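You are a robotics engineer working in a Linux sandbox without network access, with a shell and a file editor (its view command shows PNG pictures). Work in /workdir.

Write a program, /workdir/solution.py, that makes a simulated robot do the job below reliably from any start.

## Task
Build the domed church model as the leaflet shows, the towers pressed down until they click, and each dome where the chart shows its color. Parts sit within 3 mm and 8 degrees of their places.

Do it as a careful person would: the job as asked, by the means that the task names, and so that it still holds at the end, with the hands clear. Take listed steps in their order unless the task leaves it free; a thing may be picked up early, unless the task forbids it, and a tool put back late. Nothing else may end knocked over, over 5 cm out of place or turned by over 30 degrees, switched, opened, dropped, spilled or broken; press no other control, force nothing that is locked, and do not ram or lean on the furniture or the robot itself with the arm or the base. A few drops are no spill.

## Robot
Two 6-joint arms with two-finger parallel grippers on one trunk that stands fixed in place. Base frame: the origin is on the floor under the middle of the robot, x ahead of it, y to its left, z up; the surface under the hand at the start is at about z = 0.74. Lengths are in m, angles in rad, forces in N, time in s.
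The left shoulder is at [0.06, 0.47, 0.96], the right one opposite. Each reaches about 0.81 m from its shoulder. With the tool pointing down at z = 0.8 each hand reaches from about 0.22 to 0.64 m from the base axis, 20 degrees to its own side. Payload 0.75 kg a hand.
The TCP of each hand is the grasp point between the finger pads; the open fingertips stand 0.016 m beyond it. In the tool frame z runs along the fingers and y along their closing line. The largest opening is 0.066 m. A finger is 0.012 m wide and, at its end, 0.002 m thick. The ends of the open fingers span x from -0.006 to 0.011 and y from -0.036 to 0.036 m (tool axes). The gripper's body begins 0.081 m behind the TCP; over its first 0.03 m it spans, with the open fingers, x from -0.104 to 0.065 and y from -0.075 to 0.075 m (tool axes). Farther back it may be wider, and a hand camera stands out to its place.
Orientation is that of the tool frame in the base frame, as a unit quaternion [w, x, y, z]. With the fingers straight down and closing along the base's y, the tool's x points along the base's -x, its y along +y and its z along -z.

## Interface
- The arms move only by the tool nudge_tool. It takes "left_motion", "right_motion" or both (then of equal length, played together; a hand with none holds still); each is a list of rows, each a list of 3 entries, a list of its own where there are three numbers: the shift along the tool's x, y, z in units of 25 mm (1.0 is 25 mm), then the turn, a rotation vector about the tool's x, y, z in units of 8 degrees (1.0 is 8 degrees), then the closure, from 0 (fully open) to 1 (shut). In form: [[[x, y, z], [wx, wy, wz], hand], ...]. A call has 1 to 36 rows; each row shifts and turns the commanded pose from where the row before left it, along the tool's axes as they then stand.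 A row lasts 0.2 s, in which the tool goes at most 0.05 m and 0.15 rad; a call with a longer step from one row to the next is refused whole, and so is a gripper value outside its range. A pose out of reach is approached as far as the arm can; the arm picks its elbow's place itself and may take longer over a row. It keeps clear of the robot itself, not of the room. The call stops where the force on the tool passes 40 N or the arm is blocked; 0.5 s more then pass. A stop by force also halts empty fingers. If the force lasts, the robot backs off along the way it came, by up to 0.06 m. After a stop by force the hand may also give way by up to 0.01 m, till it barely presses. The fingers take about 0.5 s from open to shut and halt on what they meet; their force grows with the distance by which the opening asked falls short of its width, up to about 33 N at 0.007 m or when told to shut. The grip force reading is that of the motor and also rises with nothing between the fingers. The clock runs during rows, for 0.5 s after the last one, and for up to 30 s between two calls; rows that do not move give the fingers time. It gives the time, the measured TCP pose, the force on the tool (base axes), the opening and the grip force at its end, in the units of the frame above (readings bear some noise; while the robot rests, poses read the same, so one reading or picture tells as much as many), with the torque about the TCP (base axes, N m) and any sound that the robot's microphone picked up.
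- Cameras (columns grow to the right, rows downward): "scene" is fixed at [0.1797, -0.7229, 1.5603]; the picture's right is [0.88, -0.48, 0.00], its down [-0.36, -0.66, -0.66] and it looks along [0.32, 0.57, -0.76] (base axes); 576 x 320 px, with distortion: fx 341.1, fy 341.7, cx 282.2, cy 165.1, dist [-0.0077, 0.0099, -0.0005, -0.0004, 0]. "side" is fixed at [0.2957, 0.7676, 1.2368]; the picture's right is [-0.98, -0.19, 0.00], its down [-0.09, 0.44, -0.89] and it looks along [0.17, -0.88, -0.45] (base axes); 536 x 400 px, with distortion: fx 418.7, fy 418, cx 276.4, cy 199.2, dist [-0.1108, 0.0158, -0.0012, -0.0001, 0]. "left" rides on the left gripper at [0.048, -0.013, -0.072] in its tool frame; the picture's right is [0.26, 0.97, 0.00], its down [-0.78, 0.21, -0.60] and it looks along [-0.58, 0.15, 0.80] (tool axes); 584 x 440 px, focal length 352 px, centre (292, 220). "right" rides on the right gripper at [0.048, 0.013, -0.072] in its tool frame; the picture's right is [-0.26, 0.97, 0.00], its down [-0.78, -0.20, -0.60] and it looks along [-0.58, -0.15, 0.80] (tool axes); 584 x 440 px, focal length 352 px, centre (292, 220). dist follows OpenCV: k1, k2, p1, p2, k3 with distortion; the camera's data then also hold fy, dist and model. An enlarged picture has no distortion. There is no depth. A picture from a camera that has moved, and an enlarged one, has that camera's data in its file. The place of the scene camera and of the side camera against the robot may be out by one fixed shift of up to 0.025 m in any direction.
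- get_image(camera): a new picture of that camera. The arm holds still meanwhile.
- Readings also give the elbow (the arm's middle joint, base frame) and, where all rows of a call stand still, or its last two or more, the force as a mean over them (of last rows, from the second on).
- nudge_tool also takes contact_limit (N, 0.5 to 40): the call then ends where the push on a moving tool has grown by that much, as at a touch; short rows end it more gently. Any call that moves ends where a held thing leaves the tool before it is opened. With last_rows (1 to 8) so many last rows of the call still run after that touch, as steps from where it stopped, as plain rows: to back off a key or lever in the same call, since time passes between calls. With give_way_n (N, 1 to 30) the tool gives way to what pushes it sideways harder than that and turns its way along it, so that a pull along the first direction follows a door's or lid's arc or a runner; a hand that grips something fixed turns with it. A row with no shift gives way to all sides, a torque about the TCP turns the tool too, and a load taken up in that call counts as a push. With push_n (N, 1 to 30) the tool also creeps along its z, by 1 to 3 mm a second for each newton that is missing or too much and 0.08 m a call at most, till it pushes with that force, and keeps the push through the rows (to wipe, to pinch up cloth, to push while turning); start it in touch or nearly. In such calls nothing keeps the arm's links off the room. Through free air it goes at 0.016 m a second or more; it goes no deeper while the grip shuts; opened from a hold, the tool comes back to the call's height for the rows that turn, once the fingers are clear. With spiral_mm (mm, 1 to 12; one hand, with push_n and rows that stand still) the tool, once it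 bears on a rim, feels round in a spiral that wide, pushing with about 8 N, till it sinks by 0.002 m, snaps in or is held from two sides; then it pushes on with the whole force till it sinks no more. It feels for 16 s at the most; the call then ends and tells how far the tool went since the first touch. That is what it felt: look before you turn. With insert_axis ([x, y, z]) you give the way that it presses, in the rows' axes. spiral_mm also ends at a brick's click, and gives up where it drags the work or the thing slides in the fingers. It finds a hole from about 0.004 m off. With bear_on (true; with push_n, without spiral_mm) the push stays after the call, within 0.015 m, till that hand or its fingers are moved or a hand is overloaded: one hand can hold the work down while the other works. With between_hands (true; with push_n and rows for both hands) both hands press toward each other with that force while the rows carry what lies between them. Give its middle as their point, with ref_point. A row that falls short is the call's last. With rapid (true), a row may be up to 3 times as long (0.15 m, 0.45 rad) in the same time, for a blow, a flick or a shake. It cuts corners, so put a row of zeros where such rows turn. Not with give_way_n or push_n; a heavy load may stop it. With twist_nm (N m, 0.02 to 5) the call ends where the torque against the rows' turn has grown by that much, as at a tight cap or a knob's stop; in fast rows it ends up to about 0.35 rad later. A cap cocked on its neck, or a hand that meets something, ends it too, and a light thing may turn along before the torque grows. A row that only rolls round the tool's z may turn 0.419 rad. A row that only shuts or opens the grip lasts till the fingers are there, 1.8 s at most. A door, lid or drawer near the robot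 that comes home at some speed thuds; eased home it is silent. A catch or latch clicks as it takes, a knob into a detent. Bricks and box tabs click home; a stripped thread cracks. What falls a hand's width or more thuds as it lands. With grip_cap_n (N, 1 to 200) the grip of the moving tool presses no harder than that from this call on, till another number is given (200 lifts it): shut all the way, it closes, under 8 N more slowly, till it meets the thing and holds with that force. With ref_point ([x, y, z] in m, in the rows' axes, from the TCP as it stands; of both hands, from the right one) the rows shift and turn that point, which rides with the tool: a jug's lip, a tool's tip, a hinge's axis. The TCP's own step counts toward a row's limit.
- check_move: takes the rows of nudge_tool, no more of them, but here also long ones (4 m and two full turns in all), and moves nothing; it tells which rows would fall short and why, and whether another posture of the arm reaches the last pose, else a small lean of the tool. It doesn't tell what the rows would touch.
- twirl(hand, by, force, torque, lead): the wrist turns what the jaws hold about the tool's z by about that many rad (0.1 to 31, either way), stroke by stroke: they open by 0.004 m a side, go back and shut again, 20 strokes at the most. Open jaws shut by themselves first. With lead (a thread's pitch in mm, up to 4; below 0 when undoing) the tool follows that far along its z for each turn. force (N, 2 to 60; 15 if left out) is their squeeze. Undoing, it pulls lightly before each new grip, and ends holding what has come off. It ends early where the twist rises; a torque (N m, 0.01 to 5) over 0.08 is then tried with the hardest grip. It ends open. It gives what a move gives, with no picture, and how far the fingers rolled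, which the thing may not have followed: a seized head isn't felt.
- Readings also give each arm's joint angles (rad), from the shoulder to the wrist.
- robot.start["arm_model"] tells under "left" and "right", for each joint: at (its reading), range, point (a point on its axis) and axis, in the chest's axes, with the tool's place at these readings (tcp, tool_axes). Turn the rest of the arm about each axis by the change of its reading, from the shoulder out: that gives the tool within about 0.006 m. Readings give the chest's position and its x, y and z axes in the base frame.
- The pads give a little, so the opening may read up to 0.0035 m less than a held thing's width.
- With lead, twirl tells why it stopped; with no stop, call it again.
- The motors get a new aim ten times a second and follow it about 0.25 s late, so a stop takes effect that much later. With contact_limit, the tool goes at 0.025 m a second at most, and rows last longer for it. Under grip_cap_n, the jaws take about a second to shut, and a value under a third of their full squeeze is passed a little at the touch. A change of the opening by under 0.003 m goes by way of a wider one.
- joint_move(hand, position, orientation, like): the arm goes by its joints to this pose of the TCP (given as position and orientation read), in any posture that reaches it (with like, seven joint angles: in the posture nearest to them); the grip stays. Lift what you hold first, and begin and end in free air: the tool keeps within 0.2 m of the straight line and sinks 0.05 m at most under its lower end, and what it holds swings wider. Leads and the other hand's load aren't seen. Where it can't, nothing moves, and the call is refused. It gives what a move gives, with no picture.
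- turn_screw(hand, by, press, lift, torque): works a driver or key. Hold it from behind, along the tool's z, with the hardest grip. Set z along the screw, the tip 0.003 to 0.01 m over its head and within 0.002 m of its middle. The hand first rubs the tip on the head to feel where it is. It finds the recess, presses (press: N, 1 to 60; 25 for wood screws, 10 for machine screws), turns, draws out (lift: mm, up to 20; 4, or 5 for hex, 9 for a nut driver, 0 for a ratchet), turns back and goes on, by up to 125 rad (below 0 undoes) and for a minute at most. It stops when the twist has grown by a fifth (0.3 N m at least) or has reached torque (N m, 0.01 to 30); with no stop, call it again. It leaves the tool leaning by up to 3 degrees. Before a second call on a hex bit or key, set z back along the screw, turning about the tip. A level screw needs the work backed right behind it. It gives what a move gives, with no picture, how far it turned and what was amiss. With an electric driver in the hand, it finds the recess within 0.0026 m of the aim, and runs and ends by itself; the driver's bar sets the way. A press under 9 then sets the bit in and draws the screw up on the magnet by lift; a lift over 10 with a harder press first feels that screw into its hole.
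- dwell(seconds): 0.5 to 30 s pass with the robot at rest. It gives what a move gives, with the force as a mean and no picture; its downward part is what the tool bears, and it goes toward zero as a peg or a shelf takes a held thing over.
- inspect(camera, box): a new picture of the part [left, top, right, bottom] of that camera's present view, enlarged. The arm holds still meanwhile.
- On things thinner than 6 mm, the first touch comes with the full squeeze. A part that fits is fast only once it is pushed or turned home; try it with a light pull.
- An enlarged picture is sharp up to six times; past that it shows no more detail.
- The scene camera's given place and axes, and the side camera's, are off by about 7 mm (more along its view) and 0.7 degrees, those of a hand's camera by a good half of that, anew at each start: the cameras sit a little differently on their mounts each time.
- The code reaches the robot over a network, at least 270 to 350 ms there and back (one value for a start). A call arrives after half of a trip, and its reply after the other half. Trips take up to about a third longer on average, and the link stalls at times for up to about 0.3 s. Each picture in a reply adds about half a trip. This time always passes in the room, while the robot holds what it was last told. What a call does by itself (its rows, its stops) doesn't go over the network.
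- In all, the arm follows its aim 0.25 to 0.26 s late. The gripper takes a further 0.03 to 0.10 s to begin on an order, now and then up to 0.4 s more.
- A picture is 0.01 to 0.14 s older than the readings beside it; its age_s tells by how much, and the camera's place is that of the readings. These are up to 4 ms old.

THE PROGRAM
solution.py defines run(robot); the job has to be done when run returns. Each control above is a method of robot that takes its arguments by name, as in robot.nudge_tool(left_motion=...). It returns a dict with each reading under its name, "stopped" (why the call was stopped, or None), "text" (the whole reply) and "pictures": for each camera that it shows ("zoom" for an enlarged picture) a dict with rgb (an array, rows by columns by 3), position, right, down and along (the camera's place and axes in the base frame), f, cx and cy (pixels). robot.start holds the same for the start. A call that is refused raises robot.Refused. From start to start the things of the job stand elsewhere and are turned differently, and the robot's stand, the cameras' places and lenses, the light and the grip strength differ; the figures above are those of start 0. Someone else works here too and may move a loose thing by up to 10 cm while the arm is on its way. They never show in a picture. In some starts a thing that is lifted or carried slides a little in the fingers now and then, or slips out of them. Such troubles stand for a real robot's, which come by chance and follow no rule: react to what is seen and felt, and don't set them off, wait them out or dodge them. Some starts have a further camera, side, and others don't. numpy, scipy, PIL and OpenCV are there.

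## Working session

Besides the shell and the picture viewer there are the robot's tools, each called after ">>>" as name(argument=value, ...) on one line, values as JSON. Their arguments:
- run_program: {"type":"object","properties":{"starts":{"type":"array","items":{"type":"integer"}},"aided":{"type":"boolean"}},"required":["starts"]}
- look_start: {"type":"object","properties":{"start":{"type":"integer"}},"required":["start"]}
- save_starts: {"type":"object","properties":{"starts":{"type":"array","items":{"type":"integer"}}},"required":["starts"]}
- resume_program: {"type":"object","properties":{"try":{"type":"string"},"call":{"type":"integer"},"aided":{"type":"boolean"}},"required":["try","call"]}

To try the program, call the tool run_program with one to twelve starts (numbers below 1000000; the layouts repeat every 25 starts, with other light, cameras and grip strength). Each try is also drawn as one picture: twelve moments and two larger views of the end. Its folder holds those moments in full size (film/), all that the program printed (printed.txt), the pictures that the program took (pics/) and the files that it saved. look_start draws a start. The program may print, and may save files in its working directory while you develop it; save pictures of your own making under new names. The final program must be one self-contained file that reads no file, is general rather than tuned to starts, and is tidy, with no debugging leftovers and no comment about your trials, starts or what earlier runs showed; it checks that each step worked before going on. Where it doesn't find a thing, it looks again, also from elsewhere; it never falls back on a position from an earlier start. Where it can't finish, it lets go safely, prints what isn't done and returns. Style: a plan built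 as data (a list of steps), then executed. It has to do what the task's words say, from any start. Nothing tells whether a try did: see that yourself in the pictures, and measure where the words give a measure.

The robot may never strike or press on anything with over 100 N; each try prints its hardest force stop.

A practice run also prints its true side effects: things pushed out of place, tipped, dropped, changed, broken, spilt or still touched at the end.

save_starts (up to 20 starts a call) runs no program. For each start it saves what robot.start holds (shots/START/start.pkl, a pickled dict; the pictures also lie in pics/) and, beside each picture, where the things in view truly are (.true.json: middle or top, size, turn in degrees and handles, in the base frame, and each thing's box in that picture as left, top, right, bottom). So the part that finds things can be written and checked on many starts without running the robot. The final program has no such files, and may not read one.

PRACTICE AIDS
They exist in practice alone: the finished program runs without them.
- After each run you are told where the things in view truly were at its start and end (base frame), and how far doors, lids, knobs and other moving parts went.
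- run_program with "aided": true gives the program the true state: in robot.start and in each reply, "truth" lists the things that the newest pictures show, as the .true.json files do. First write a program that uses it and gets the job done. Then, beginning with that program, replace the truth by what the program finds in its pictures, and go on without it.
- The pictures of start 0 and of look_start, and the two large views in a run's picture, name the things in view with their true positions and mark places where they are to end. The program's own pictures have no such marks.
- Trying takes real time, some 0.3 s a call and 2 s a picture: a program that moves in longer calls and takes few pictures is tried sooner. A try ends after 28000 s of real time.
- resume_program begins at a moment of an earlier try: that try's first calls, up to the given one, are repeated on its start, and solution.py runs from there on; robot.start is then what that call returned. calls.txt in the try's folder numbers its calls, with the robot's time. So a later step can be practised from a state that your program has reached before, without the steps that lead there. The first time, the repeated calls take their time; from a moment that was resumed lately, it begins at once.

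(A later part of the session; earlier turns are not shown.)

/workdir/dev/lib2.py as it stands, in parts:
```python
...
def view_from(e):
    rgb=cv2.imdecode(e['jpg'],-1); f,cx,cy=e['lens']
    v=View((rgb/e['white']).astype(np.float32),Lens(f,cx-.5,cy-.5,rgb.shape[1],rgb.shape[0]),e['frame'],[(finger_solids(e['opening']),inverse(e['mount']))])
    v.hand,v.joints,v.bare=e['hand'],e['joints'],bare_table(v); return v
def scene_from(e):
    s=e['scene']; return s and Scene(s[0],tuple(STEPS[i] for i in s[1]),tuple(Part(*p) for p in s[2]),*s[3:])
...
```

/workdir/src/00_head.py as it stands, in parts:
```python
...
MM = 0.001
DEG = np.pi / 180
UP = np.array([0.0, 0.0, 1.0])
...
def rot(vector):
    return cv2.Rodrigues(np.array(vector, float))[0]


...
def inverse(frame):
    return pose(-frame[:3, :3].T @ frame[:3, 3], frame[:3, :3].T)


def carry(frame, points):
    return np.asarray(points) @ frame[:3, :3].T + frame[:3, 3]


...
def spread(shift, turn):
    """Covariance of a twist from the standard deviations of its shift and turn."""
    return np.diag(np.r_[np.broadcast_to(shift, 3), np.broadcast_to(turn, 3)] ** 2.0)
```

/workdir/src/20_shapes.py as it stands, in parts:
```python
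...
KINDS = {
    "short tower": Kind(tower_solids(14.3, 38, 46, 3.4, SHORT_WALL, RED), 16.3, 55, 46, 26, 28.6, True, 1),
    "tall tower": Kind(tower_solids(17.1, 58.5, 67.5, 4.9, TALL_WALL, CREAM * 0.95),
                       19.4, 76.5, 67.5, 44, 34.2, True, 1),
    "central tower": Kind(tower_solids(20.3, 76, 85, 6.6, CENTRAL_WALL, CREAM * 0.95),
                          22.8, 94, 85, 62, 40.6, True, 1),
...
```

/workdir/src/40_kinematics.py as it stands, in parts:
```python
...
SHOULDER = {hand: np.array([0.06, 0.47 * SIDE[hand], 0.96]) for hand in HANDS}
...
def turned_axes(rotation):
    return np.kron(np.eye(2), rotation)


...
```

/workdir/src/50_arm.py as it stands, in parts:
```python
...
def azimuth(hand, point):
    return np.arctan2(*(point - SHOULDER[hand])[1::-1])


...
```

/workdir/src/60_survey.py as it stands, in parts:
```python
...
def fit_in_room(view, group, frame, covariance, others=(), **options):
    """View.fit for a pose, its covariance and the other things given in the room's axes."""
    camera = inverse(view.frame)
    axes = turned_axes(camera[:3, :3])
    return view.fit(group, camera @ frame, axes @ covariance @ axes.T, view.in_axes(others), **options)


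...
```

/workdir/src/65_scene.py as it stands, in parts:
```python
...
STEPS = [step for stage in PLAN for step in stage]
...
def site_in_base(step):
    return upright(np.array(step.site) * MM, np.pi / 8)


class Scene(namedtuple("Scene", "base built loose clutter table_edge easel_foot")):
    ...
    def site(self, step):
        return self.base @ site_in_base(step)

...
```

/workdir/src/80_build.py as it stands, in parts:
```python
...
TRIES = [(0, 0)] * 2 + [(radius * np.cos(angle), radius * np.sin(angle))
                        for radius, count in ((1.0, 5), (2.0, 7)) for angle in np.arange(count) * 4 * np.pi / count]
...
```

```bash
cd /workdir; cat > dev/t_site.py <<'E'
exec(open('/workdir/dev/lib2.py').read())
def cases(R='033'):
  for f in sorted(glob.glob(f'/workdir/runs/{R}_start*/log.pkl')):
    L,cd,stairs,_=pickle.load(open(f,'rb'))
    for n,l in stairs or []:
        e=L[n]; cs=[c for c in e['calls'] if c[0]=='site']
        if not cs or not e['load']: continue
        step=STEPS[cs[0][1]]
        if l[-1,2]>-step.peg+3: continue
        k=n
        while not any(c[0]=='site' and c[3]>0.003 for c in L[k]['calls']): k-=1
        aside=TRIES[n-k-1]; site=cs[0][-1]; goal=carry(site,np.r_[aside,step.peg]*MM); ax=rot(UP*azimuth(e['hand'],goal))
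        true=goal+ax@l[-1,:3]*MM
        yield f[14:25],step,L[k],e,true,ax,n-k
def fit_site(e,step,prior,cov,levels,start=None):
    v=e.setdefault('v',None) or view_from(e); sc=scene_from(e); load=[c for c in e['calls'] if c[0]=='load'][-1]
    others=[(KINDS[p.kind].solids,p.frame) for p in sc.loose]+[(KINDS[load[1][0]].solids,e['frame']@inverse(e['mount'])@load[2])]
    model=[(s,inverse(site_in_base(step))@p) for s,p in sc.model()]
    fit=fit_in_room(v,model,prior,cov,others,levels=levels); A=turned_axes(v.frame[:3,:3])
    return v.frame@fit.frame,A@fit.covariance@A.T
if __name__=='__main__':
  out=[]
  for run,step,e0,e1,true,ax,tries in cases():
    nominal=[c for c in e0['calls'] if c[0]=='site'][0][2]; err=lambda F:(F[:3,3]-true)@ax/MM
    row=[err(nominal),err([c for c in e0['calls'] if c[0]=='site'][0][-1]),err([c for c in e1['calls'] if c[0]=='site'][0][-1])]
    for zs,ts in ((4,0.4),(1.0,0.25)):
        F,C=fit_site(e0,step,nominal,spread([3*MM,3*MM,zs*MM],[ts*DEG,ts*DEG,0.8*DEG]),(4,2,1))
        G,D=fit_site(e1,step,F,C+spread(0.4*MM,0.1*DEG),(2,1)); row+=[err(F),err(G)]
    T=e1['frame']@inverse(e1['mount']); lean=np.arccos(-T[2,2])*np.sign(-T[2,0])/DEG
    out.append((run,step.kind,tries,lean,np.linalg.norm((true-SHOULDER[e1['hand']])[:2]),np.array(row)))
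  pickle.dump(out,open('/workdir/dev/site.pkl','wb'))
E
time python dev/t_site.py; cat > dev/t_site2.py <<'E'
import pickle,numpy as np
np.set_printoptions(precision=2,suppress=True,linewidth=200)
O=pickle.load(open('/workdir/dev/site.pkl','rb')); E=np.array([o[5] for o in O]); lean=np.array([o[3] for o in O]); tow=np.array(['tower' in o[1] for o in O])
for name,m in (('towers lean<22',tow&(lean<22)),('towers lean>=22',tow&(lean>=22)),('others <22',~tow&(lean<22)),('others >=22',~tow&(lean>=22))):
    print(name,m.sum())
    for k,lab in enumerate(['nominal','first','last','first A','last A','first B','last B'][:E.shape[1]]): print('   %-8s'%lab,'mean',E[m,k].mean(0),'sd',E[m,k].std(0),'max xy %.1f'%np.hypot(*E[m,k,:2].T).max())
E
python dev/t_site2.py
```

```text
towers lean<22 63
   nominal  mean [ 0.11 -0.02 -1.07] sd [0.92 0.83 0.67] max xy 2.6
   first    mean [-0.15  0.02 -0.54] sd [0.52 0.24 0.82] max xy 2.2
   last     mean [-0.27  0.07 -0.57] sd [0.46 0.27 0.87] max xy 2.2
   first A  mean [-0.16  0.03 -0.54] sd [0.52 0.24 0.79] max xy 2.2
   last A   mean [-0.24  0.05 -0.54] sd [0.45 0.27 0.85] max xy 2.2
   first B  mean [-0.14  0.02 -0.58] sd [0.51 0.25 0.75] max xy 2.2
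   last B   mean [-0.25  0.05 -0.54] sd [0.44 0.27 0.81] max xy 2.1
towers lean>=22 19
   nominal  mean [-0.57 -0.15 -0.92] sd [0.98 0.81 0.46] max xy 2.7
   first    mean [-0.62 -0.1  -0.62] sd [0.74 0.36 0.93] max xy 2.3
   last     mean [-0.67 -0.04 -0.68] sd [0.67 0.35 0.87] max xy 2.2
   first A  mean [-0.63 -0.1  -0.6 ] sd [0.74 0.37 0.93] max xy 2.3
   last A   mean [-0.68 -0.04 -0.66] sd [0.67 0.34 0.88] max xy 2.2
   first B  mean [-0.64 -0.11 -0.63] sd [0.75 0.37 0.86] max xy 2.4
   last B   mean [-0.69 -0.05 -0.66] sd [0.68 0.35 0.84] max xy 2.1
others <22 59
   nominal  mean [ 0.34  0.08 -2.15] sd [1.03 0.6  1.29] max xy 3.1
   first    mean [-0.18  0.04 -1.46] sd [0.56 0.31 1.11] max xy 1.9
   last     mean [-0.27  0.06 -1.41] sd [0.51 0.26 1.09] max xy 1.7
   first A  mean [-0.18  0.03 -1.46] sd [0.56 0.3  1.11] max xy 1.9
   last A   mean [-0.26  0.05 -1.4 ] sd [0.5  0.26 1.09] max xy 1.6
   first B  mean [-0.16  0.03 -1.54] sd [0.56 0.3  1.1 ] max xy 1.9
   last B   mean [-0.26  0.05 -1.42] sd [0.5  0.26 1.08] max xy 1.6
others >=22 23
   nominal  mean [-0.6  -0.17 -1.04] sd [1.18 0.62 1.23] max xy 3.6
   first    mean [-0.73 -0.14 -0.21] sd [0.85 0.23 1.19] max xy 2.7
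   last     mean [-0.91 -0.01 -0.19] sd [0.81 0.25 1.2 ] max xy 3.2
   first A  mean [-0.73 -0.14 -0.21] sd [0.83 0.24 1.16] max xy 2.7
   last A   mean [-0.87 -0.03 -0.17] sd [0.78 0.24 1.19] max xy 3.1
   first B  mean [-0.6  -0.13 -0.39] sd [0.8  0.22 1.11] max xy 2.6
   last B   mean [-0.8  -0.03 -0.26] sd [0.77 0.24 1.2 ] max xy 3.1
real	1m34.915s
user	2m57.968s
sys	0m5.416s
```

```bash
cd /workdir; ls; ls src dev; wc -l src/*; cat src/00_head.py src/10_solids.py src/20_shapes.py
```

```text
dev
pics
runs
shots
solution.py
src
src_old1
src_old2
start0
dev:
assign.pkl
base0.py
base_p.pkl
build.sh
cal_009_start0.pkl
cal_009_start5.pkl
cals.pkl
dome_p.pkl
finger_p.pkl
lib.py
lib2.py
mk_scenes.py
mont.py
partobs.py
plot.py
scenes.pkl
scenes25.pkl
see.py
see2.py
shapes.py
short.py
site.pkl
stat.py
survey_only.py
t_g.py
t_h.py
t_h2.py
t_h3.py
t_k.py
t_keep.py
t_p1.py
t_p2.py
t_p3.py
t_p4.py
t_q.py
t_q2.py
t_reach.py
t_rev.py
t_s1.py
t_s2.py
t_s3.py
t_shapes.py
t_shapes2.py
t_site.py
t_site2.py
t_tr.py
t_x13.py
tower_p.pkl
trace.py
x1.py
x10.py
x11.py
x12.py
x13.py
x2.py
x20.py
x3.py
x4.py
x5.py
x6.py
x7.py
x8.py
x9.py
xarm.py

src:
00_head.py
10_solids.py
20_shapes.py
30_vision.py
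40_kinematics.py
50_arm.py
60_survey.py
65_scene.py
70_moves.py
80_build.py
   98 src/00_head.py
   97 src/10_solids.py
  104 src/20_shapes.py
  215 src/30_vision.py
  193 src/40_kinematics.py
  182 src/50_arm.py
  216 src/60_survey.py
  125 src/65_scene.py
  194 src/70_moves.py
  345 src/80_build.py
 1769 total
"""Builds the domed church model with two arms, guided by the hand cameras.

The parts are found and measured by drawing their known shapes into the camera's
view and moving the drawing until its edges lie on those of the picture.
"""
import functools
import itertools
import re
from collections import Counter, namedtuple

import cv2
import numpy as np
from scipy.linalg import block_diag
from scipy.ndimage import maximum_filter1d, minimum_filter1d
from scipy.optimize import linear_sum_assignment
from scipy.spatial import ConvexHull
from scipy.spatial.transform import Rotation

cv2.setNumThreads(1)

MM = 0.001
DEG = np.pi / 180
UP = np.array([0.0, 0.0, 1.0])
TABLE_Z = 0.74
TABLE_RGB = np.array([180.0, 165.0, 140.0])

# Colours, relative to the table's
CREAM, DARK, BLACK = np.array([[1.27, 1.31, 1.35], [0.26, 0.26, 0.28], [0.2, 0.2, 0.22]])
RED, GREEN, GREY = np.array([[1.0, 0.4, 0.36], [0.43, 0.72, 0.68], [0.82, 0.88, 1.0]])
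ORANGE, GOLD = np.array([[1.2, 0.68, 0.38], [1.0, 0.8, 0.3]])


# ---------------------------------------------------------------------------
# Poses (4 x 4 matrices)
# ---------------------------------------------------------------------------

def rot(vector):
    return cv2.Rodrigues(np.array(vector, float))[0]


def rot_vector(matrix):
    return Rotation.from_matrix(matrix[:3, :3]).as_rotvec()


def pose(position=(0, 0, 0), rotation=None):
    result = np.eye(4)
    result[:3, 3] = position
    if rotation is not None:
        result[:3, :3] = rotation
    return result


def upright(position, yaw=0.0):
    return pose(position, rot(UP * yaw))


def inverse(frame):
    return pose(-frame[:3, :3].T @ frame[:3, 3], frame[:3, :3].T)


def carry(frame, points):
    return np.asarray(points) @ frame[:3, :3].T + frame[:3, 3]


def shifted(frame, offset):
    return pose(frame[:3, 3] + offset, frame[:3, :3])


def nudged(frame, twist):
    """The frame shifted by twist[:3] and turned about its origin by twist[3:]."""
    return pose(frame[:3, 3] + twist[:3], rot(twist[3:]) @ frame[:3, :3])


def twist_between(start, end):
    return np.r_[end[:3, 3] - start[:3, 3], rot_vector(end[:3, :3] @ start[:3, :3].T)]


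def yaw_of(frame):
    return np.arctan2(frame[1, 0], frame[0, 0])


def tilt_of(frame):
    return np.arccos(np.clip(frame[2, 2], -1, 1))


def wrap(angle, period=2 * np.pi):
    return (angle + period / 2) % period - period / 2


def unit(vector):
    return vector / max(np.linalg.norm(vector), 1e-12)


def spread(shift, turn):
    """Covariance of a twist from the standard deviations of its shift and turn."""
    return np.diag(np.r_[np.broadcast_to(shift, 3), np.broadcast_to(turn, 3)] ** 2.0)


# ---------------------------------------------------------------------------
# Solids that can be drawn by casting rays (sizes in mm)
# ---------------------------------------------------------------------------

class Block:
    """A convex solid: the hull of its corners."""

    def __init__(self, corners, paint):
        self.corners = np.array(corners, float)
        self.paint = paint
        planes = np.unique(ConvexHull(self.corners).equations.round(5), axis=0)
        self.normals, self.offsets = planes[:, :3].astype(np.float32), planes[:, 3]

    def hit(self, origin, rays):
        slope = self.normals @ rays.T.astype(np.float32)
        slope[slope == 0] = 1e-9
        reach = -(self.normals @ origin + self.offsets).astype(np.float32)[:, None] / slope
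        entering = np.where(slope < 0, reach, -np.inf)
        depth = entering.max(0)
        met = np.flatnonzero((depth > 0) & (depth < np.where(slope > 0, reach, np.inf).min(0)))
        return met, depth[met], self.normals[entering[:, met].argmax(0)]


class Turned:
    """A solid turned about an upright axis, from its outline of (z, radius) points."""

    def __init__(self, outline, paint, at=(0, 0)):
        z, radius = np.array(outline, float).T
        z, radius = np.r_[z[0] - 0.02, z, z[-1] + 0.02], np.r_[0, radius, 0]
        self.low, self.high = z[:-1, None], z[1:, None]
        self.slope = (np.diff(radius) / np.diff(z))[:, None]
        self.waist = radius[:-1, None] - self.slope * self.low
        self.at, self.paint, self.smooth = np.r_[at, 0.0], paint, len(outline) > 5
        self.corners = self.at + np.vstack([ring(radius.max(), z[0]), ring(radius.max(), z[-1])])

    def hit(self, origin, rays):
        x, y, z = origin - self.at
        level = rays[:, 0] ** 2 + rays[:, 1] ** 2
        radius, growth = self.waist + self.slope * z, self.slope * rays[:, 2]
        a = level - growth ** 2
        b = x * rays[:, 0] + y * rays[:, 1] - radius * growth
        square = b * b - a * (x * x + y * y - radius ** 2)
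        reach = (-b - np.sqrt(np.abs(square))) / np.where(a == 0, 1e-12, a)
        height = z + reach * rays[:, 2]
        reach[(square < 0) | (height < self.low) | (height > self.high) | (reach < 0)] = np.inf
        depth = reach.min(0)
        met = np.flatnonzero(np.isfinite(depth))
        outward = np.array([x, y]) + depth[met, None] * rays[met, :2]
        outward /= np.linalg.norm(outward, axis=1, keepdims=True) + 1e-9
        slope = self.slope[reach[:, met].argmin(0), 0]
        if self.smooth:
            slope = np.interp(z + depth[met] * rays[met, 2], (self.low + self.high)[1:-1, 0] / 2,
                              self.slope[1:-1, 0])
        normals = np.c_[outward, -slope]
        return met, depth[met], normals / np.linalg.norm(normals, axis=1, keepdims=True)


def ring(apothem, z):
    """The corners of an octagon whose flats face along the axes."""
    angle = (np.arange(8) + 0.5) * np.pi / 4
    radius = apothem / np.cos(np.pi / 8)
    return np.c_[radius * np.cos(angle), radius * np.sin(angle), np.full(8, z)]


def octagon(levels, paint):
    return Block(np.vstack([ring(apothem, z) for z, apothem in levels]), paint)


def box(xs, ys, zs, paint):
    return Block(list(itertools.product(xs, ys, zs)), paint)


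def peg(radius, foot, top, at=(0, 0)):
    return Turned([(foot, radius), (top - 0.9, radius), (top, radius - 0.8)], CREAM, at)


def across_flat(points):
    """How far points lie sideways from the middle of their eighth of the circle."""
    angle = wrap(np.arctan2(points[:, 1], points[:, 0]), np.pi / 4)
    return np.hypot(points[:, 0], points[:, 1]) * np.sin(angle)


def wall(ground, trim, half_width, frame, windows, bands=(), across=across_flat):
    """A paint with framed, arched windows (sill, top) and bands (foot, top) of trim."""
    def paint(points):
        side, z = np.abs(across(points)), points[:, 2]
        colour = np.tile(ground, (len(points), 1))
        for foot, top in bands:
            colour[(z > foot) & (z < top)] = trim
        for sill, top in windows:
            outside = np.hypot(side, np.maximum(z - top + half_width, 0)) - half_width
            colour[(outside < frame) & (z > sill - frame * 0.6)] = trim
            colour[(outside < 0) & (z > sill)] = DARK
        return colour
    return paint


# ---------------------------------------------------------------------------
# The kit (sizes in mm; colours relative to the table's)
# ---------------------------------------------------------------------------

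DECK_MIDDLE, DECK_TOP, PLAZA_TOP, PEG_PITCH = np.array([17.5, 8.5]), 34.0, 14.0, 70.0
TREE_SPOT = np.array([-104.5, -91.5])


def base_solids():
    """The base; its steps face -y."""
    x, y = DECK_MIDDLE

    def across(points):
        off = points[:, :2] - DECK_MIDDLE
        return wrap(np.where(np.abs(off[:, 0]) > np.abs(off[:, 1]), off[:, 1], off[:, 0]) + 7.92, 15.83)

    solids = [box((-127.5, 127.5), (-116.5, 116.5), (0, PLAZA_TOP), GREY),
              box((x - 94.6, x + 94.6), (y - 94.6, y + 94.6), (PLAZA_TOP, 31.1),
                  wall(RED * 0.7, CREAM * 0.7, 2.9, 1.2, [(18, 28)], across=across)),
              box((x - 97, x + 97), (y - 97, y + 97), (31.1, DECK_TOP), GREEN),
              peg(3.25, PLAZA_TOP, PLAZA_TOP + 12, TREE_SPOT)]
    for step in range(4):
        solids.append(box((x - 26, x + 26), (y - 121.6 + 6.75 * step, y - 94.6),
                          (PLAZA_TOP, PLAZA_TOP + 4.3 * (step + 1)), CREAM * 0.95))
    for spot in itertools.product((-1, 0, 1), repeat=2):
        radius = (8.75, 6.25, 4.25)[np.abs(spot).sum()]
        solids.append(peg(radius, DECK_TOP, DECK_TOP + 12, DECK_MIDDLE + PEG_PITCH * np.array(spot)))
    return solids


def tower_solids(apothem, eaves, roof, peg_radius, paint, trim):
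    solids = [octagon([(0, apothem), (eaves - 2.5, apothem)], paint),
              octagon([(eaves - 2.5, apothem + 0.8), (eaves, apothem + 0.8)], trim),
              octagon([(eaves, apothem), (roof, apothem * 0.73)], GREEN),
              peg(peg_radius, roof, roof + 9)]
    gable = np.array([(apothem - np.sin(t) - depth, 0.37 * apothem * np.cos(t), eaves + 6.2 * np.sin(t))
                      for t in np.linspace(0, np.pi, 5) for depth in (0, 2)])
    return solids + [Block(gable @ rot(UP * side * np.pi / 4).T, trim) for side in range(8)]


def dome_solids(radius, height, drum, colour):
    shares = np.array([(0, 0.67), (0.08, 0.84), (0.18, 0.96), (0.3, 1), (0.42, 0.96), (0.54, 0.8),
                       (0.66, 0.56), (0.8, 0.28), (1, 0.04)])
    bulb = shares * (height - 23, radius) + (13.3, 0)
    finial = np.array([(-10, 0.9), (-8.7, 2.1), (-7.5, 2.45), (-6.3, 2.1), (-5, 1.1), (0, 0.5)])
    windows = wall(CREAM * 0.85, RED * 0.8, 0.145 * drum, 0.9, [(3.8, 10.2)], [(1.8, 2.8)])
    return [Turned([(0, drum), (13.3, drum)], windows), Turned(bulb, np.array(colour)),
            Turned(finial + (height, 0), GOLD)]


def spire_solids():
    def tent(points):
        rib = np.abs(across_flat(points)) > np.hypot(*points[:, :2].T) * np.sin(np.pi / 8) - 0.55
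        return np.where(rib[:, None], CREAM * 0.95, RED * 0.9)

    return [octagon([(0, 14.3), (15.4, 14.3)], wall(CREAM * 0.9, RED, 2.6, 1.1, [(3.1, 10.5)], [(0.6, 1.7)])),
            octagon([(15.4, 14.3), (55.5, 7.2)], tent), octagon([(55.5, 7.9), (57.5, 7.9)], CREAM),
            peg(3.25, 57.5, 67)]


def tree_solids():
    crown = [(9, 8), (12, 13.5), (16, 15.6), (21, 16.5), (27, 16.3), (33, 14.4), (38, 11), (42, 6.5), (44, 2)]
    return [Turned([(0, 11.6), (3, 11.6), (4, 6.3), (9, 6.3)], np.array([0.36, 0.29, 0.27])),
            Turned(crown, np.array([0.33, 0.52, 0.42]))]


def finger_solids(opening):
    """Both fingers in the tool's axes."""
    tip = [(x, y, 17.5) for x in (-2.1, 8.0) for y in (0.26, 1.9)]
    root = [(x, y, -60) for x in (-29.6, 23.7) for y in (7.9, 35.8)]
    corners = np.array(tip + root) + (0, opening / 2 / MM, 0)
    return [Block(corners * (1, side, 1), BLACK) for side in (-1, 1)]


# seat: where the next part rests; grip: height and width at which the fingers hold it;
# sided: it is eight-sided, not round; slant: how its axis rises when it lies on its side (degrees)
Kind = namedtuple("Kind", "solids radius height seat grip_height grip_width sided slant")

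SHORT_WALL = wall(CREAM * 0.95, RED, 2.2, 1.3, [(8, 27)], [(2.7, 4)])
TALL_WALL = wall(RED, CREAM * 0.95, 2.7, 1.4, [(9, 24), (35.5, 50.5)], [(3, 4.6), (31, 32.6)])
CENTRAL_WALL = wall(ORANGE, CREAM * 0.95, 3.1, 1.6, [(8, 20), (31, 43), (54, 66)],
                    [(2.8, 4.8), (25.2, 27.2), (47.6, 49.6)])
SMALL_DOMES = {"pink": (1.25, 0.85, 1.05), "purple": (0.7, 0.5, 0.95),
               "teal": (0.35, 0.85, 0.92), "yellow": (1.3, 1.1, 0.4)}
LARGE_DOMES = {"orange": (1.0, 0.68, 0.36), "blue": (0.5, 0.65, 1.1),
               "green": (0.6, 0.82, 0.4), "red": (1.1, 0.6, 0.58)}

BASE = base_solids()
KINDS = {
    "short tower": Kind(tower_solids(14.3, 38, 46, 3.4, SHORT_WALL, RED), 16.3, 55, 46, 26, 28.6, True, 1),
    "tall tower": Kind(tower_solids(17.1, 58.5, 67.5, 4.9, TALL_WALL, CREAM * 0.95),
                       19.4, 76.5, 67.5, 44, 34.2, True, 1),
    "central tower": Kind(tower_solids(20.3, 76, 85, 6.6, CENTRAL_WALL, CREAM * 0.95),
                          22.8, 94, 85, 62, 40.6, True, 1),
    "tent spire": Kind(spire_solids(), 15.5, 67, 57.5, 10, 28.6, True, -7),
    "tree": Kind(tree_solids(), 16.5, 44, None, 23, 32, False, 12),
    "gold dome": Kind(dome_solids(11.4, 46, 7.4, GOLD), 11.5, 46, None, 20, 23, False, 12),
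    **{f"{name} dome": Kind(dome_solids(14.3, 52, 9.5, colour), 14.5, 52, None, 22, 29, False, 12)
       for name, colour in SMALL_DOMES.items()},
    **{f"{name} dome": Kind(dome_solids(18.1, 60, 12, colour), 18, 60, None, 24, 36, False, 12)
       for name, colour in LARGE_DOMES.items()},
}
```

```bash
cd /workdir; cat src/30_vision.py src/40_kinematics.py
```

```text
# ---------------------------------------------------------------------------
# Drawing things into a camera's view, and fitting them to its picture
# ---------------------------------------------------------------------------

Drawing = namedtuple("Drawing", "colour owner depth")
Edges = namedtuple("Edges", "points normals profiles owner")
Fit = namedtuple("Fit", "frame covariance score seen")

CHANNELS = np.array([[0.22, 0.26, 0.12], [0.7, -0.7, 0], [0.3, 0.3, -0.6]], np.float32)
PROFILE = 3


class Lens:
    """A pinhole camera; pixel centres have whole coordinates."""

    def __init__(self, f, cx, cy, width, height):
        self.f, self.centre, self.size = f, np.array([cx, cy]), np.array([width, height])

    def project(self, points):
        points = np.asarray(points)
        return points[..., :2] / np.maximum(points[..., 2:], 1e-4) * self.f + self.centre

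    def rays(self, pixels):
        flat = (np.asarray(pixels, float) - self.centre) / self.f
        return np.concatenate([flat, np.ones(flat.shape[:-1] + (1,))], -1)

    def window(self, points, margin=0):
        """The part of the picture (low and high corner) that holds these points."""
        if points[:, 2].max() < 0.01:
            return np.zeros(2, int), np.zeros(2, int)
        pixels = self.project(points)
        low = np.clip(np.floor(pixels.min(0)) - margin, 0, self.size)
        high = np.clip(np.ceil(pixels.max(0)) + 1 + margin, 0, self.size)
        return low.astype(int), high.astype(int)

    def cropped(self, low, high):
        return Lens(self.f, *(self.centre - low), *(high - low))

    def reduced(self, factor):
        return Lens(self.f / factor, *((self.centre + 0.5) / factor - 0.5), *(self.size // factor))


def draw(lens, things, up):
    """Draws (solids, frame) pairs, placed in the camera's axes, in front of the table."""
    width, height = lens.size
    colour = np.ones((height, width, 3), np.float32)
    owner = np.full((height, width), -1)
    depth = np.full((height, width), np.inf)
    all_rays = lens.rays(np.stack(np.meshgrid(np.arange(width), np.arange(height)), -1))
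    for index, (solids, frame) in enumerate(things):
        origin, light = inverse(frame)[:3, 3] / MM, up @ frame[:3, :3]
        for solid in solids:
            low, high = lens.window(carry(frame, solid.corners * MM))
            if (high <= low).any():
                continue
            rays = all_rays[low[1]:high[1], low[0]:high[0]].reshape(-1, 3) @ frame[:3, :3]
            met, reach, normals = solid.hit(origin, rays)
            rows, columns = np.divmod(met, high[0] - low[0])
            nearer = reach * MM < depth[rows + low[1], columns + low[0]]
            pixels = rows[nearer] + low[1], columns[nearer] + low[0]
            paint = solid.paint
            if callable(paint):
                paint = paint(origin + reach[nearer, None] * rays[met[nearer]])
            colour[pixels] = paint * (0.7 + 0.3 * normals[nearer] @ light)[:, None]
            owner[pixels], depth[pixels] = index, reach[nearer] * MM
    return Drawing(colour, owner, depth)


def features(colour, blur):
    return cv2.GaussianBlur(colour, (0, 0), blur) @ CHANNELS.T


def profiles(image, pixels, normals, reach):
    """The image's slope along lines across edges, `reach` pixels to either side."""
    steps = np.arange(-reach - 1, reach + 2)[None, :, None]
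    where = (pixels[:, None] + steps * normals[:, None]).astype(np.float32)
    values = cv2.remap(image, where, None, cv2.INTER_LINEAR, borderMode=cv2.BORDER_REPLICATE)
    return values[:, 2:] - values[:, :-2]


def find_edges(lens, drawing, wanted, most=900):
    """Points on the drawn edges that belong to the wanted things."""
    image = features(drawing.colour, 1.0)
    dx, dy = (cv2.Scharr(image, -1, *order) / 32 for order in ((1, 0), (0, 1)))
    xx, xy, yy = (cv2.GaussianBlur((a * b).sum(2), (0, 0), 0.8)
                  for a, b in ((dx, dx), (dx, dy), (dy, dy)))
    strength = np.sqrt((dx * dx + dy * dy).sum(2))
    straight = np.hypot(xx - yy, 2 * xy) > 0.7 * (xx + yy)
    rows, columns = np.nonzero((strength > 0.022) & straight)
    angle = 0.5 * np.arctan2(2 * xy[rows, columns], (xx - yy)[rows, columns])
    normals, pixels = np.c_[np.cos(angle), np.sin(angle)], np.c_[columns, rows]
    keep = ((pixels >= 3) & (pixels < lens.size - 3)).all(1)
    normals, pixels = normals[keep], pixels[keep]

    def beside(values, step):
        x, y = np.rint(pixels + step * normals).astype(int).T
        return values[y, x]

    depths = np.array([beside(drawing.depth, step) for step in (0, -1.4, 1.4)])
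    owners = np.array([beside(drawing.owner, step) for step in (0, -1.4, 1.4)])
    front = np.where(depths[0] < depths.min(0) * 1.03, 0, depths.argmin(0)), np.arange(len(pixels))
    ridge = beside(strength, 0) >= np.maximum(beside(strength, -1), beside(strength, 1))
    keep = np.flatnonzero(ridge & np.isin(owners[front], wanted))
    if len(keep) > most:
        keep = np.random.default_rng(0).choice(keep, most, replace=False)
    if len(keep) < 8:
        return None
    points = lens.rays(pixels[keep]) * depths[front][keep, None]
    shapes = profiles(image, pixels[keep], normals[keep], PROFILE)
    return Edges(points, normals[keep], shapes, owners[front][keep])


def match_edges(lens, image, edges, reach):
    """For each edge, the three likeliest shifts across it, with their likeness."""
    pixels = lens.project(edges.points)
    seen = profiles(image, pixels, edges.normals, PROFILE + reach + 1)
    seen = np.lib.stride_tricks.sliding_window_view(seen, 2 * PROFILE + 1, axis=1)
    product = np.einsum("nkcs,nsc->nk", seen, edges.profiles)
    own, other = (edges.profiles ** 2).sum((1, 2))[:, None], (seen ** 2).sum((2, 3))
    likeness = product / np.sqrt(own * (other + 0.08 * own))
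    before, middle, after = likeness[:, :-2], likeness[:, 1:-1], likeness[:, 2:]
    peaks = np.where((middle >= before) & (middle > after), middle, 0)
    best = np.argsort(-peaks, axis=1)[:, :3]
    before, middle, after = (np.take_along_axis(product[:, k:], best, 1) for k in range(3))
    fraction = np.clip(0.5 * (after - before) / np.maximum(2 * middle - before - after, 1e-6), -1, 1)
    return best - reach + fraction, np.take_along_axis(peaks, best, 1)


def edge_jacobian(lens, edges, pivot):
    """How far each edge moves across itself under a twist about the pivot."""
    points, normals = edges.points, edges.normals
    pull = np.c_[normals, -(normals * points[:, :2]).sum(1) / points[:, 2]] * lens.f / points[:, 2:]
    return np.c_[pull, np.cross(points - pivot, pull)]


def settle_edges(jacobian, shifts, likeness, noise, information, expected, reach):
    """The twist that lays most edges on a match, by ever narrower weighting."""
    twist, trust = np.zeros(len(expected)), np.clip((likeness - 0.45) / 0.45, 0, 1) ** 2
    for width in np.r_[np.geomspace(reach * 0.7, 0.9, 7), 0.9, 0.9]:
        closeness = trust * np.exp(-0.5 * ((shifts - (jacobian @ twist)[:, None]) / width) ** 2)
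        share = closeness / (closeness.sum(1, keepdims=True) + 0.3)
        weight = jacobian.T / noise ** 2
        total = (weight * share.sum(1)) @ jacobian + information
        twist = np.linalg.solve(total, weight @ (share * shifts).sum(1) + information @ expected)
    return twist, total, closeness.max(1)


class View:
    """A picture, coloured so that the table is white, with the camera's supposed pose."""

    def __init__(self, colour, lens, frame, foreground=()):
        self.colour, self.lens, self.frame = colour, lens, frame
        self.foreground = list(foreground)
        self.levels, self.hidden = {}, None

    def in_axes(self, things):
        """Things placed in the room, in the camera's axes."""
        return [(solids, inverse(self.frame) @ place) for solids, place in things]

    def hide(self, things):
        """From now on, what lies behind these things or the fingers counts as out of sight."""
        covered = np.uint8(draw(self.lens.reduced(4), self.in_axes(things) + self.foreground, UP).owner >= 0)
        self.hidden = cv2.resize(cv2.dilate(covered, np.ones((3, 3))), tuple(self.lens.size))

    def sample(self, image, points):
        """The image's values at a grid of points in the room, and which points are in sight."""
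        if self.hidden is None:
            self.hide([])
        pixels = self.lens.project(carry(inverse(self.frame), points)).astype(np.float32)
        hidden = cv2.remap(self.hidden, pixels, None, cv2.INTER_NEAREST, borderValue=1)
        return cv2.remap(image, pixels, None, cv2.INTER_LINEAR), hidden == 0

    def level(self, factor):
        if factor not in self.levels:
            lens = self.lens.reduced(factor)
            width, height = lens.size * factor
            small = cv2.resize(self.colour[:height, :width], tuple(lens.size),
                               interpolation=cv2.INTER_AREA)
            self.levels[factor] = lens, features(small, 0.8)
        return self.levels[factor]

    def sketch(self, factor, movers, others, margin):
        """Draws the things (in the camera's axes) around the movers; gives lens, corner, drawing."""
        lens = self.level(factor)[0]
        corners = np.vstack([carry(frame, solid.corners * MM)
                             for solids, frame in movers for solid in solids])
        low, high = lens.window(corners, margin)
        if (high - low < 2 * margin).any():
            return None
        lens = lens.cropped(low, high)
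        return lens, low, draw(lens, movers + others + self.foreground, self.frame[2, :3])

    def fit(self, group, frame, covariance, others=(), levels=(4, 2, 1), reach=6, start=None):
        """Fits the pose of a rigid group of things; all is in the camera's axes."""
        prior, information = frame, np.linalg.inv(covariance)
        frame = prior if start is None else start
        result = Fit(frame, covariance, 0.0, 0)
        for factor in levels:
            movers = [(solids, frame @ place) for solids, place in group]
            sketch = self.sketch(factor, movers, list(others), 8)
            edges = sketch and find_edges(sketch[0], sketch[2], range(len(group)))
            if not edges:
                continue
            lens, image = self.level(factor)
            shifts, likeness = match_edges(lens, image, edges, reach)
            noise = np.hypot(0.4, 0.2 * MM * lens.f / edges.points[:, 2])
            twist, total, matched = settle_edges(
                edge_jacobian(lens, edges, frame[:3, 3]), shifts, likeness,
                noise * np.sqrt(max(1, len(noise) / 60)), information,
                twist_between(frame, prior), reach)
            frame = nudged(frame, twist)
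            result = Fit(frame, np.linalg.inv(total), matched.mean(), len(matched))
        return result


# ---------------------------------------------------------------------------
# The arms' geometry, and what the pictures tell about their hidden errors
# ---------------------------------------------------------------------------

HANDS = ("left", "right")
SIDE = {"left": 1, "right": -1}
SHOULDER = {hand: np.array([0.06, 0.47 * SIDE[hand], 0.96]) for hand in HANDS}
UPPER_ARM = np.array([0.05955, 0.0, 0.3])
FOREARM, WRIST_TO_TCP, ARM_LENGTH = 0.3, 0.1997, 0.598
JOINT_AXES = np.array([[0, 0, 1], [0, 1, 0], [0, 1, 0], [0, 0, 1], [0, 1, 0], [0, 0, 1]], float)
JOINT_LOW = np.array([-3.0, -1.7, 0.6, -2.9, 0.12, -2.95])
JOINT_HIGH = np.array([3.0, 1.16, 2.85, 2.9, 2.1, 2.95])
FINGERS_DOWN = np.diag([-1.0, 1.0, -1.0])


def forward(hand, joints):
    """The tool's pose, and each joint's axis and a point on it."""
    rotation, point, axes, points = np.eye(3), SHOULDER[hand], [], []
    links = (None, UPPER_ARM, UP * FOREARM, None, None, UP * WRIST_TO_TCP)
    for axis, angle, link in zip(JOINT_AXES, joints, links):
        axes.append(rotation @ axis)
        points.append(point)
        rotation = rotation @ rot(axis * angle)
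        if link is not None:
            point = point + rotation @ link
    return pose(point, rotation), np.array(axes), np.array(points)


def shoulder_to_wrist(hand, tools):
    return tools[..., :3, 3] - tools[..., :3, 2] * WRIST_TO_TCP - SHOULDER[hand]


def within_length(hand, tool):
    """The pose, leaned just enough to bring the wrist within the arm's length."""
    wrist = shoulder_to_wrist(hand, tool)
    excess, axis = max(np.linalg.norm(wrist) - ARM_LENGTH, 0), np.cross(tool[:3, 2], unit(wrist))
    return nudged(tool, np.r_[0, 0, 0, axis * excess / (WRIST_TO_TCP * (axis @ axis + 0.01))])


def joints_for(hand, tools):
    """The joint angles (elbow up) for tool poses; beyond the arm's length the elbow is straight."""
    x, y, z = shoulder_to_wrist(hand, tools).T
    upper, crook = np.linalg.norm(UPPER_ARM), np.arctan2(UPPER_ARM[0], UPPER_ARM[2])
    cosine = np.clip((x * x + y * y + z * z - upper ** 2 - FOREARM ** 2) / (2 * upper * FOREARM), -1, 1)
    bend, waist = np.arccos(cosine), np.arctan2(y, x)
    rise = np.arctan2(np.hypot(x, y), z) - np.arctan2(FOREARM * np.sin(bend), upper + FOREARM * cosine)
    axes = np.stack([arm_direction(waist, rise + bend + np.pi / 2),
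                     arm_direction(waist + np.pi / 2, 0 * waist + np.pi / 2),
                     arm_direction(waist, rise + bend)], -2)
    rest = axes @ tools[..., :3, :3]
    return np.stack([waist, rise - crook, bend + crook, np.arctan2(rest[..., 1, 2], rest[..., 0, 2]),
                     np.arccos(np.clip(rest[..., 2, 2], -1, 1)),
                     np.arctan2(rest[..., 2, 1], -rest[..., 2, 0])], -1)


def arm_direction(waist, pitch):
    return np.stack([np.cos(waist) * np.sin(pitch), np.sin(waist) * np.sin(pitch), np.cos(pitch)], -1)


def leeway(joints):
    """How far the joints are from their limits (rad); negative out of reach."""
    return np.minimum(joints - JOINT_LOW, JOINT_HIGH - joints).min(-1)


def read_joints(reply, hand):
    signs = np.array([-SIDE[hand], 1, 1, -SIDE[hand], 1, -SIDE[hand]])
    return np.delete(reply[hand + "_joint angles"], 2) * signs


def read_tool(reply, hand):
    w, x, y, z = reply[hand + "_orientation"]
    return pose(reply[hand + "_position"], Rotation.from_quat([x, y, z, w]).as_matrix())


def read_camera(picture):
    axes = np.array([picture["right"], picture["down"], picture["along"]]).T
    return pose(picture["position"], Rotation.from_matrix(axes).as_matrix())


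def lever(offset):
    """Takes a twist about one point to the same twist about a point `offset` away."""
    result = np.eye(6)
    result[:3, 3:] = np.cross(offset, np.eye(3))
    return result


def turned_axes(rotation):
    return np.kron(np.eye(2), rotation)


Sighting = namedtuple("Sighting", "hand joints fit stand")


class Calibration:
    """Each arm's joint offsets, camera mount and footing, fitted to sightings of things.

    The things stand upright on the table; their poses (stands) are fitted along.
    """

    def __init__(self, start):
        self.mount = {hand: inverse(read_tool(start, hand)) @ read_camera(start["pictures"][hand])
                      for hand in HANDS}
        self.jaws = {hand: np.eye(4) for hand in HANDS}
        self.mount_prior = {hand: (self.mount[hand], spread(5 * MM, 0.5 * DEG)) for hand in HANDS}
        self.offsets = {hand: np.zeros(6) for hand in HANDS}
        self.footing = {hand: pose(SHOULDER[hand]) for hand in HANDS}
        self.sightings, self.stands = [], []
        self.covariance = None

    def root(self, hand):
        return self.footing[hand] @ pose(-SHOULDER[hand])

    def true_tool(self, hand, joints):
        return self.root(hand) @ forward(hand, joints + self.offsets[hand])[0] @ self.jaws[hand]

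    def camera(self, hand, joints):
        return self.true_tool(hand, joints) @ self.mount[hand]

    def jacobian(self, hand, joints):
        """The tool's twist for each joint's turn."""
        tool, axes, points = forward(hand, joints + self.offsets[hand])
        return np.c_[np.cross(axes, tool[:3, 3] - points), axes].T

    def joints_for(self, hand, tools):
        """The joint readings at which the tool truly has these poses."""
        tools = inverse(self.root(hand)) @ tools @ inverse(self.jaws[hand])
        return joints_for(hand, tools) - self.offsets[hand]

    def within_reach(self, hand, tool, inward=0.0):
        """The pose, drawn towards the shoulder by at least `inward`, and as far as the arm needs."""
        direction = unit((SHOULDER[hand] - tool[:3, 3]) * (1, 1, 0))
        tools = np.tile(tool, (120, 1, 1))
        tools[:, :3, 3] += np.outer(inward + 0.002 * np.arange(120), direction)
        return tools[np.argmax(leeway(self.joints_for(hand, tools)) >= 0)]

    def add(self, stand, fits):
        """Takes in one thing's (view, fit) pairs."""
        for view, fit in fits:
            spin = wrap(yaw_of(stand) - yaw_of(view.frame @ fit.frame))
            if len(self.stands):
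                axis = fit.frame[:3, 2]
                fit = fit._replace(frame=fit.frame @ upright(np.zeros(3), spin),
                                   covariance=fit.covariance + np.outer(*[np.r_[0, 0, 0, axis]] * 2))
            self.sightings.append(Sighting(view.hand, view.joints, fit, len(self.stands)))
        self.stands.append(stand)

    def linearised(self, sighting):
        """A sighting's misfit, and how the unknowns change it."""
        hand, stand = sighting.hand, self.stands[sighting.stand]
        tool = self.true_tool(hand, sighting.joints)
        camera, spot = tool @ self.mount[hand], stand[:3, 3]
        _, axes, points = forward(hand, sighting.joints + self.offsets[hand])
        rows = np.zeros((6, 6 + len(self.stands), 6))
        first = 3 * HANDS.index(hand)
        rows[:, first] = -np.c_[np.cross(axes, spot - points), axes].T
        rows[:, first + 1] = -lever(spot - camera[:3, 3]) @ turned_axes(tool[:3, :3])
        rows[:, first + 2] = -lever(spot - SHOULDER[hand])
        rows[:, 6 + sighting.stand] = np.eye(6)
        misfit = twist_between(inverse(camera) @ stand, sighting.fit.frame)
        return misfit, turned_axes(camera[:3, :3].T) @ rows.reshape(6, -1)

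    def priors(self):
        """(covariance, pull) for each block of six unknowns."""
        for hand in HANDS:
            mount, covariance = self.mount_prior[hand]
            yield np.diag([0.025, 0.012, 0.012, 0.04, 0.04, 0.03]) ** 2, -self.offsets[hand]
            yield covariance, twist_between(self.mount[hand], mount)
            yield (spread(2 * MM, [0.004, 0.004, 0.0001]),
                   twist_between(self.footing[hand], pose(SHOULDER[hand])))
        for stand in self.stands:
            level = upright(np.r_[stand[:2, 3], TABLE_Z], yaw_of(stand))
            yield spread([1, 1, 0.2 * MM], [0.0005, 0.0005, 1]), twist_between(stand, level)

    def solve(self, rounds=3):
        for _ in range(rounds):
            blocks = [(np.linalg.inv(covariance), pull) for covariance, pull in self.priors()]
            total = block_diag(*[information for information, _ in blocks])
            pull = np.concatenate([information @ pull for information, pull in blocks])
            for sighting in self.sightings:
                misfit, rows = self.linearised(sighting)
                weight = np.linalg.inv(sighting.fit.covariance + spread(0.3 * MM, 0.08 * DEG))
                weight /= np.sqrt(1 + misfit @ weight @ misfit / 12)
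                total += rows.T @ weight @ rows
                pull += rows.T @ weight @ misfit
            self.covariance = np.linalg.inv(total)
            steps = (self.covariance @ pull).reshape(-1, 6)
            for hand, (offsets, mount, footing) in zip(HANDS, steps[:6].reshape(2, 3, 6)):
                self.offsets[hand] = self.offsets[hand] + offsets
                self.mount[hand] = nudged(self.mount[hand], mount)
                self.footing[hand] = nudged(self.footing[hand], footing)
            self.stands = [nudged(stand, step) for stand, step in zip(self.stands, steps[6:])]
```

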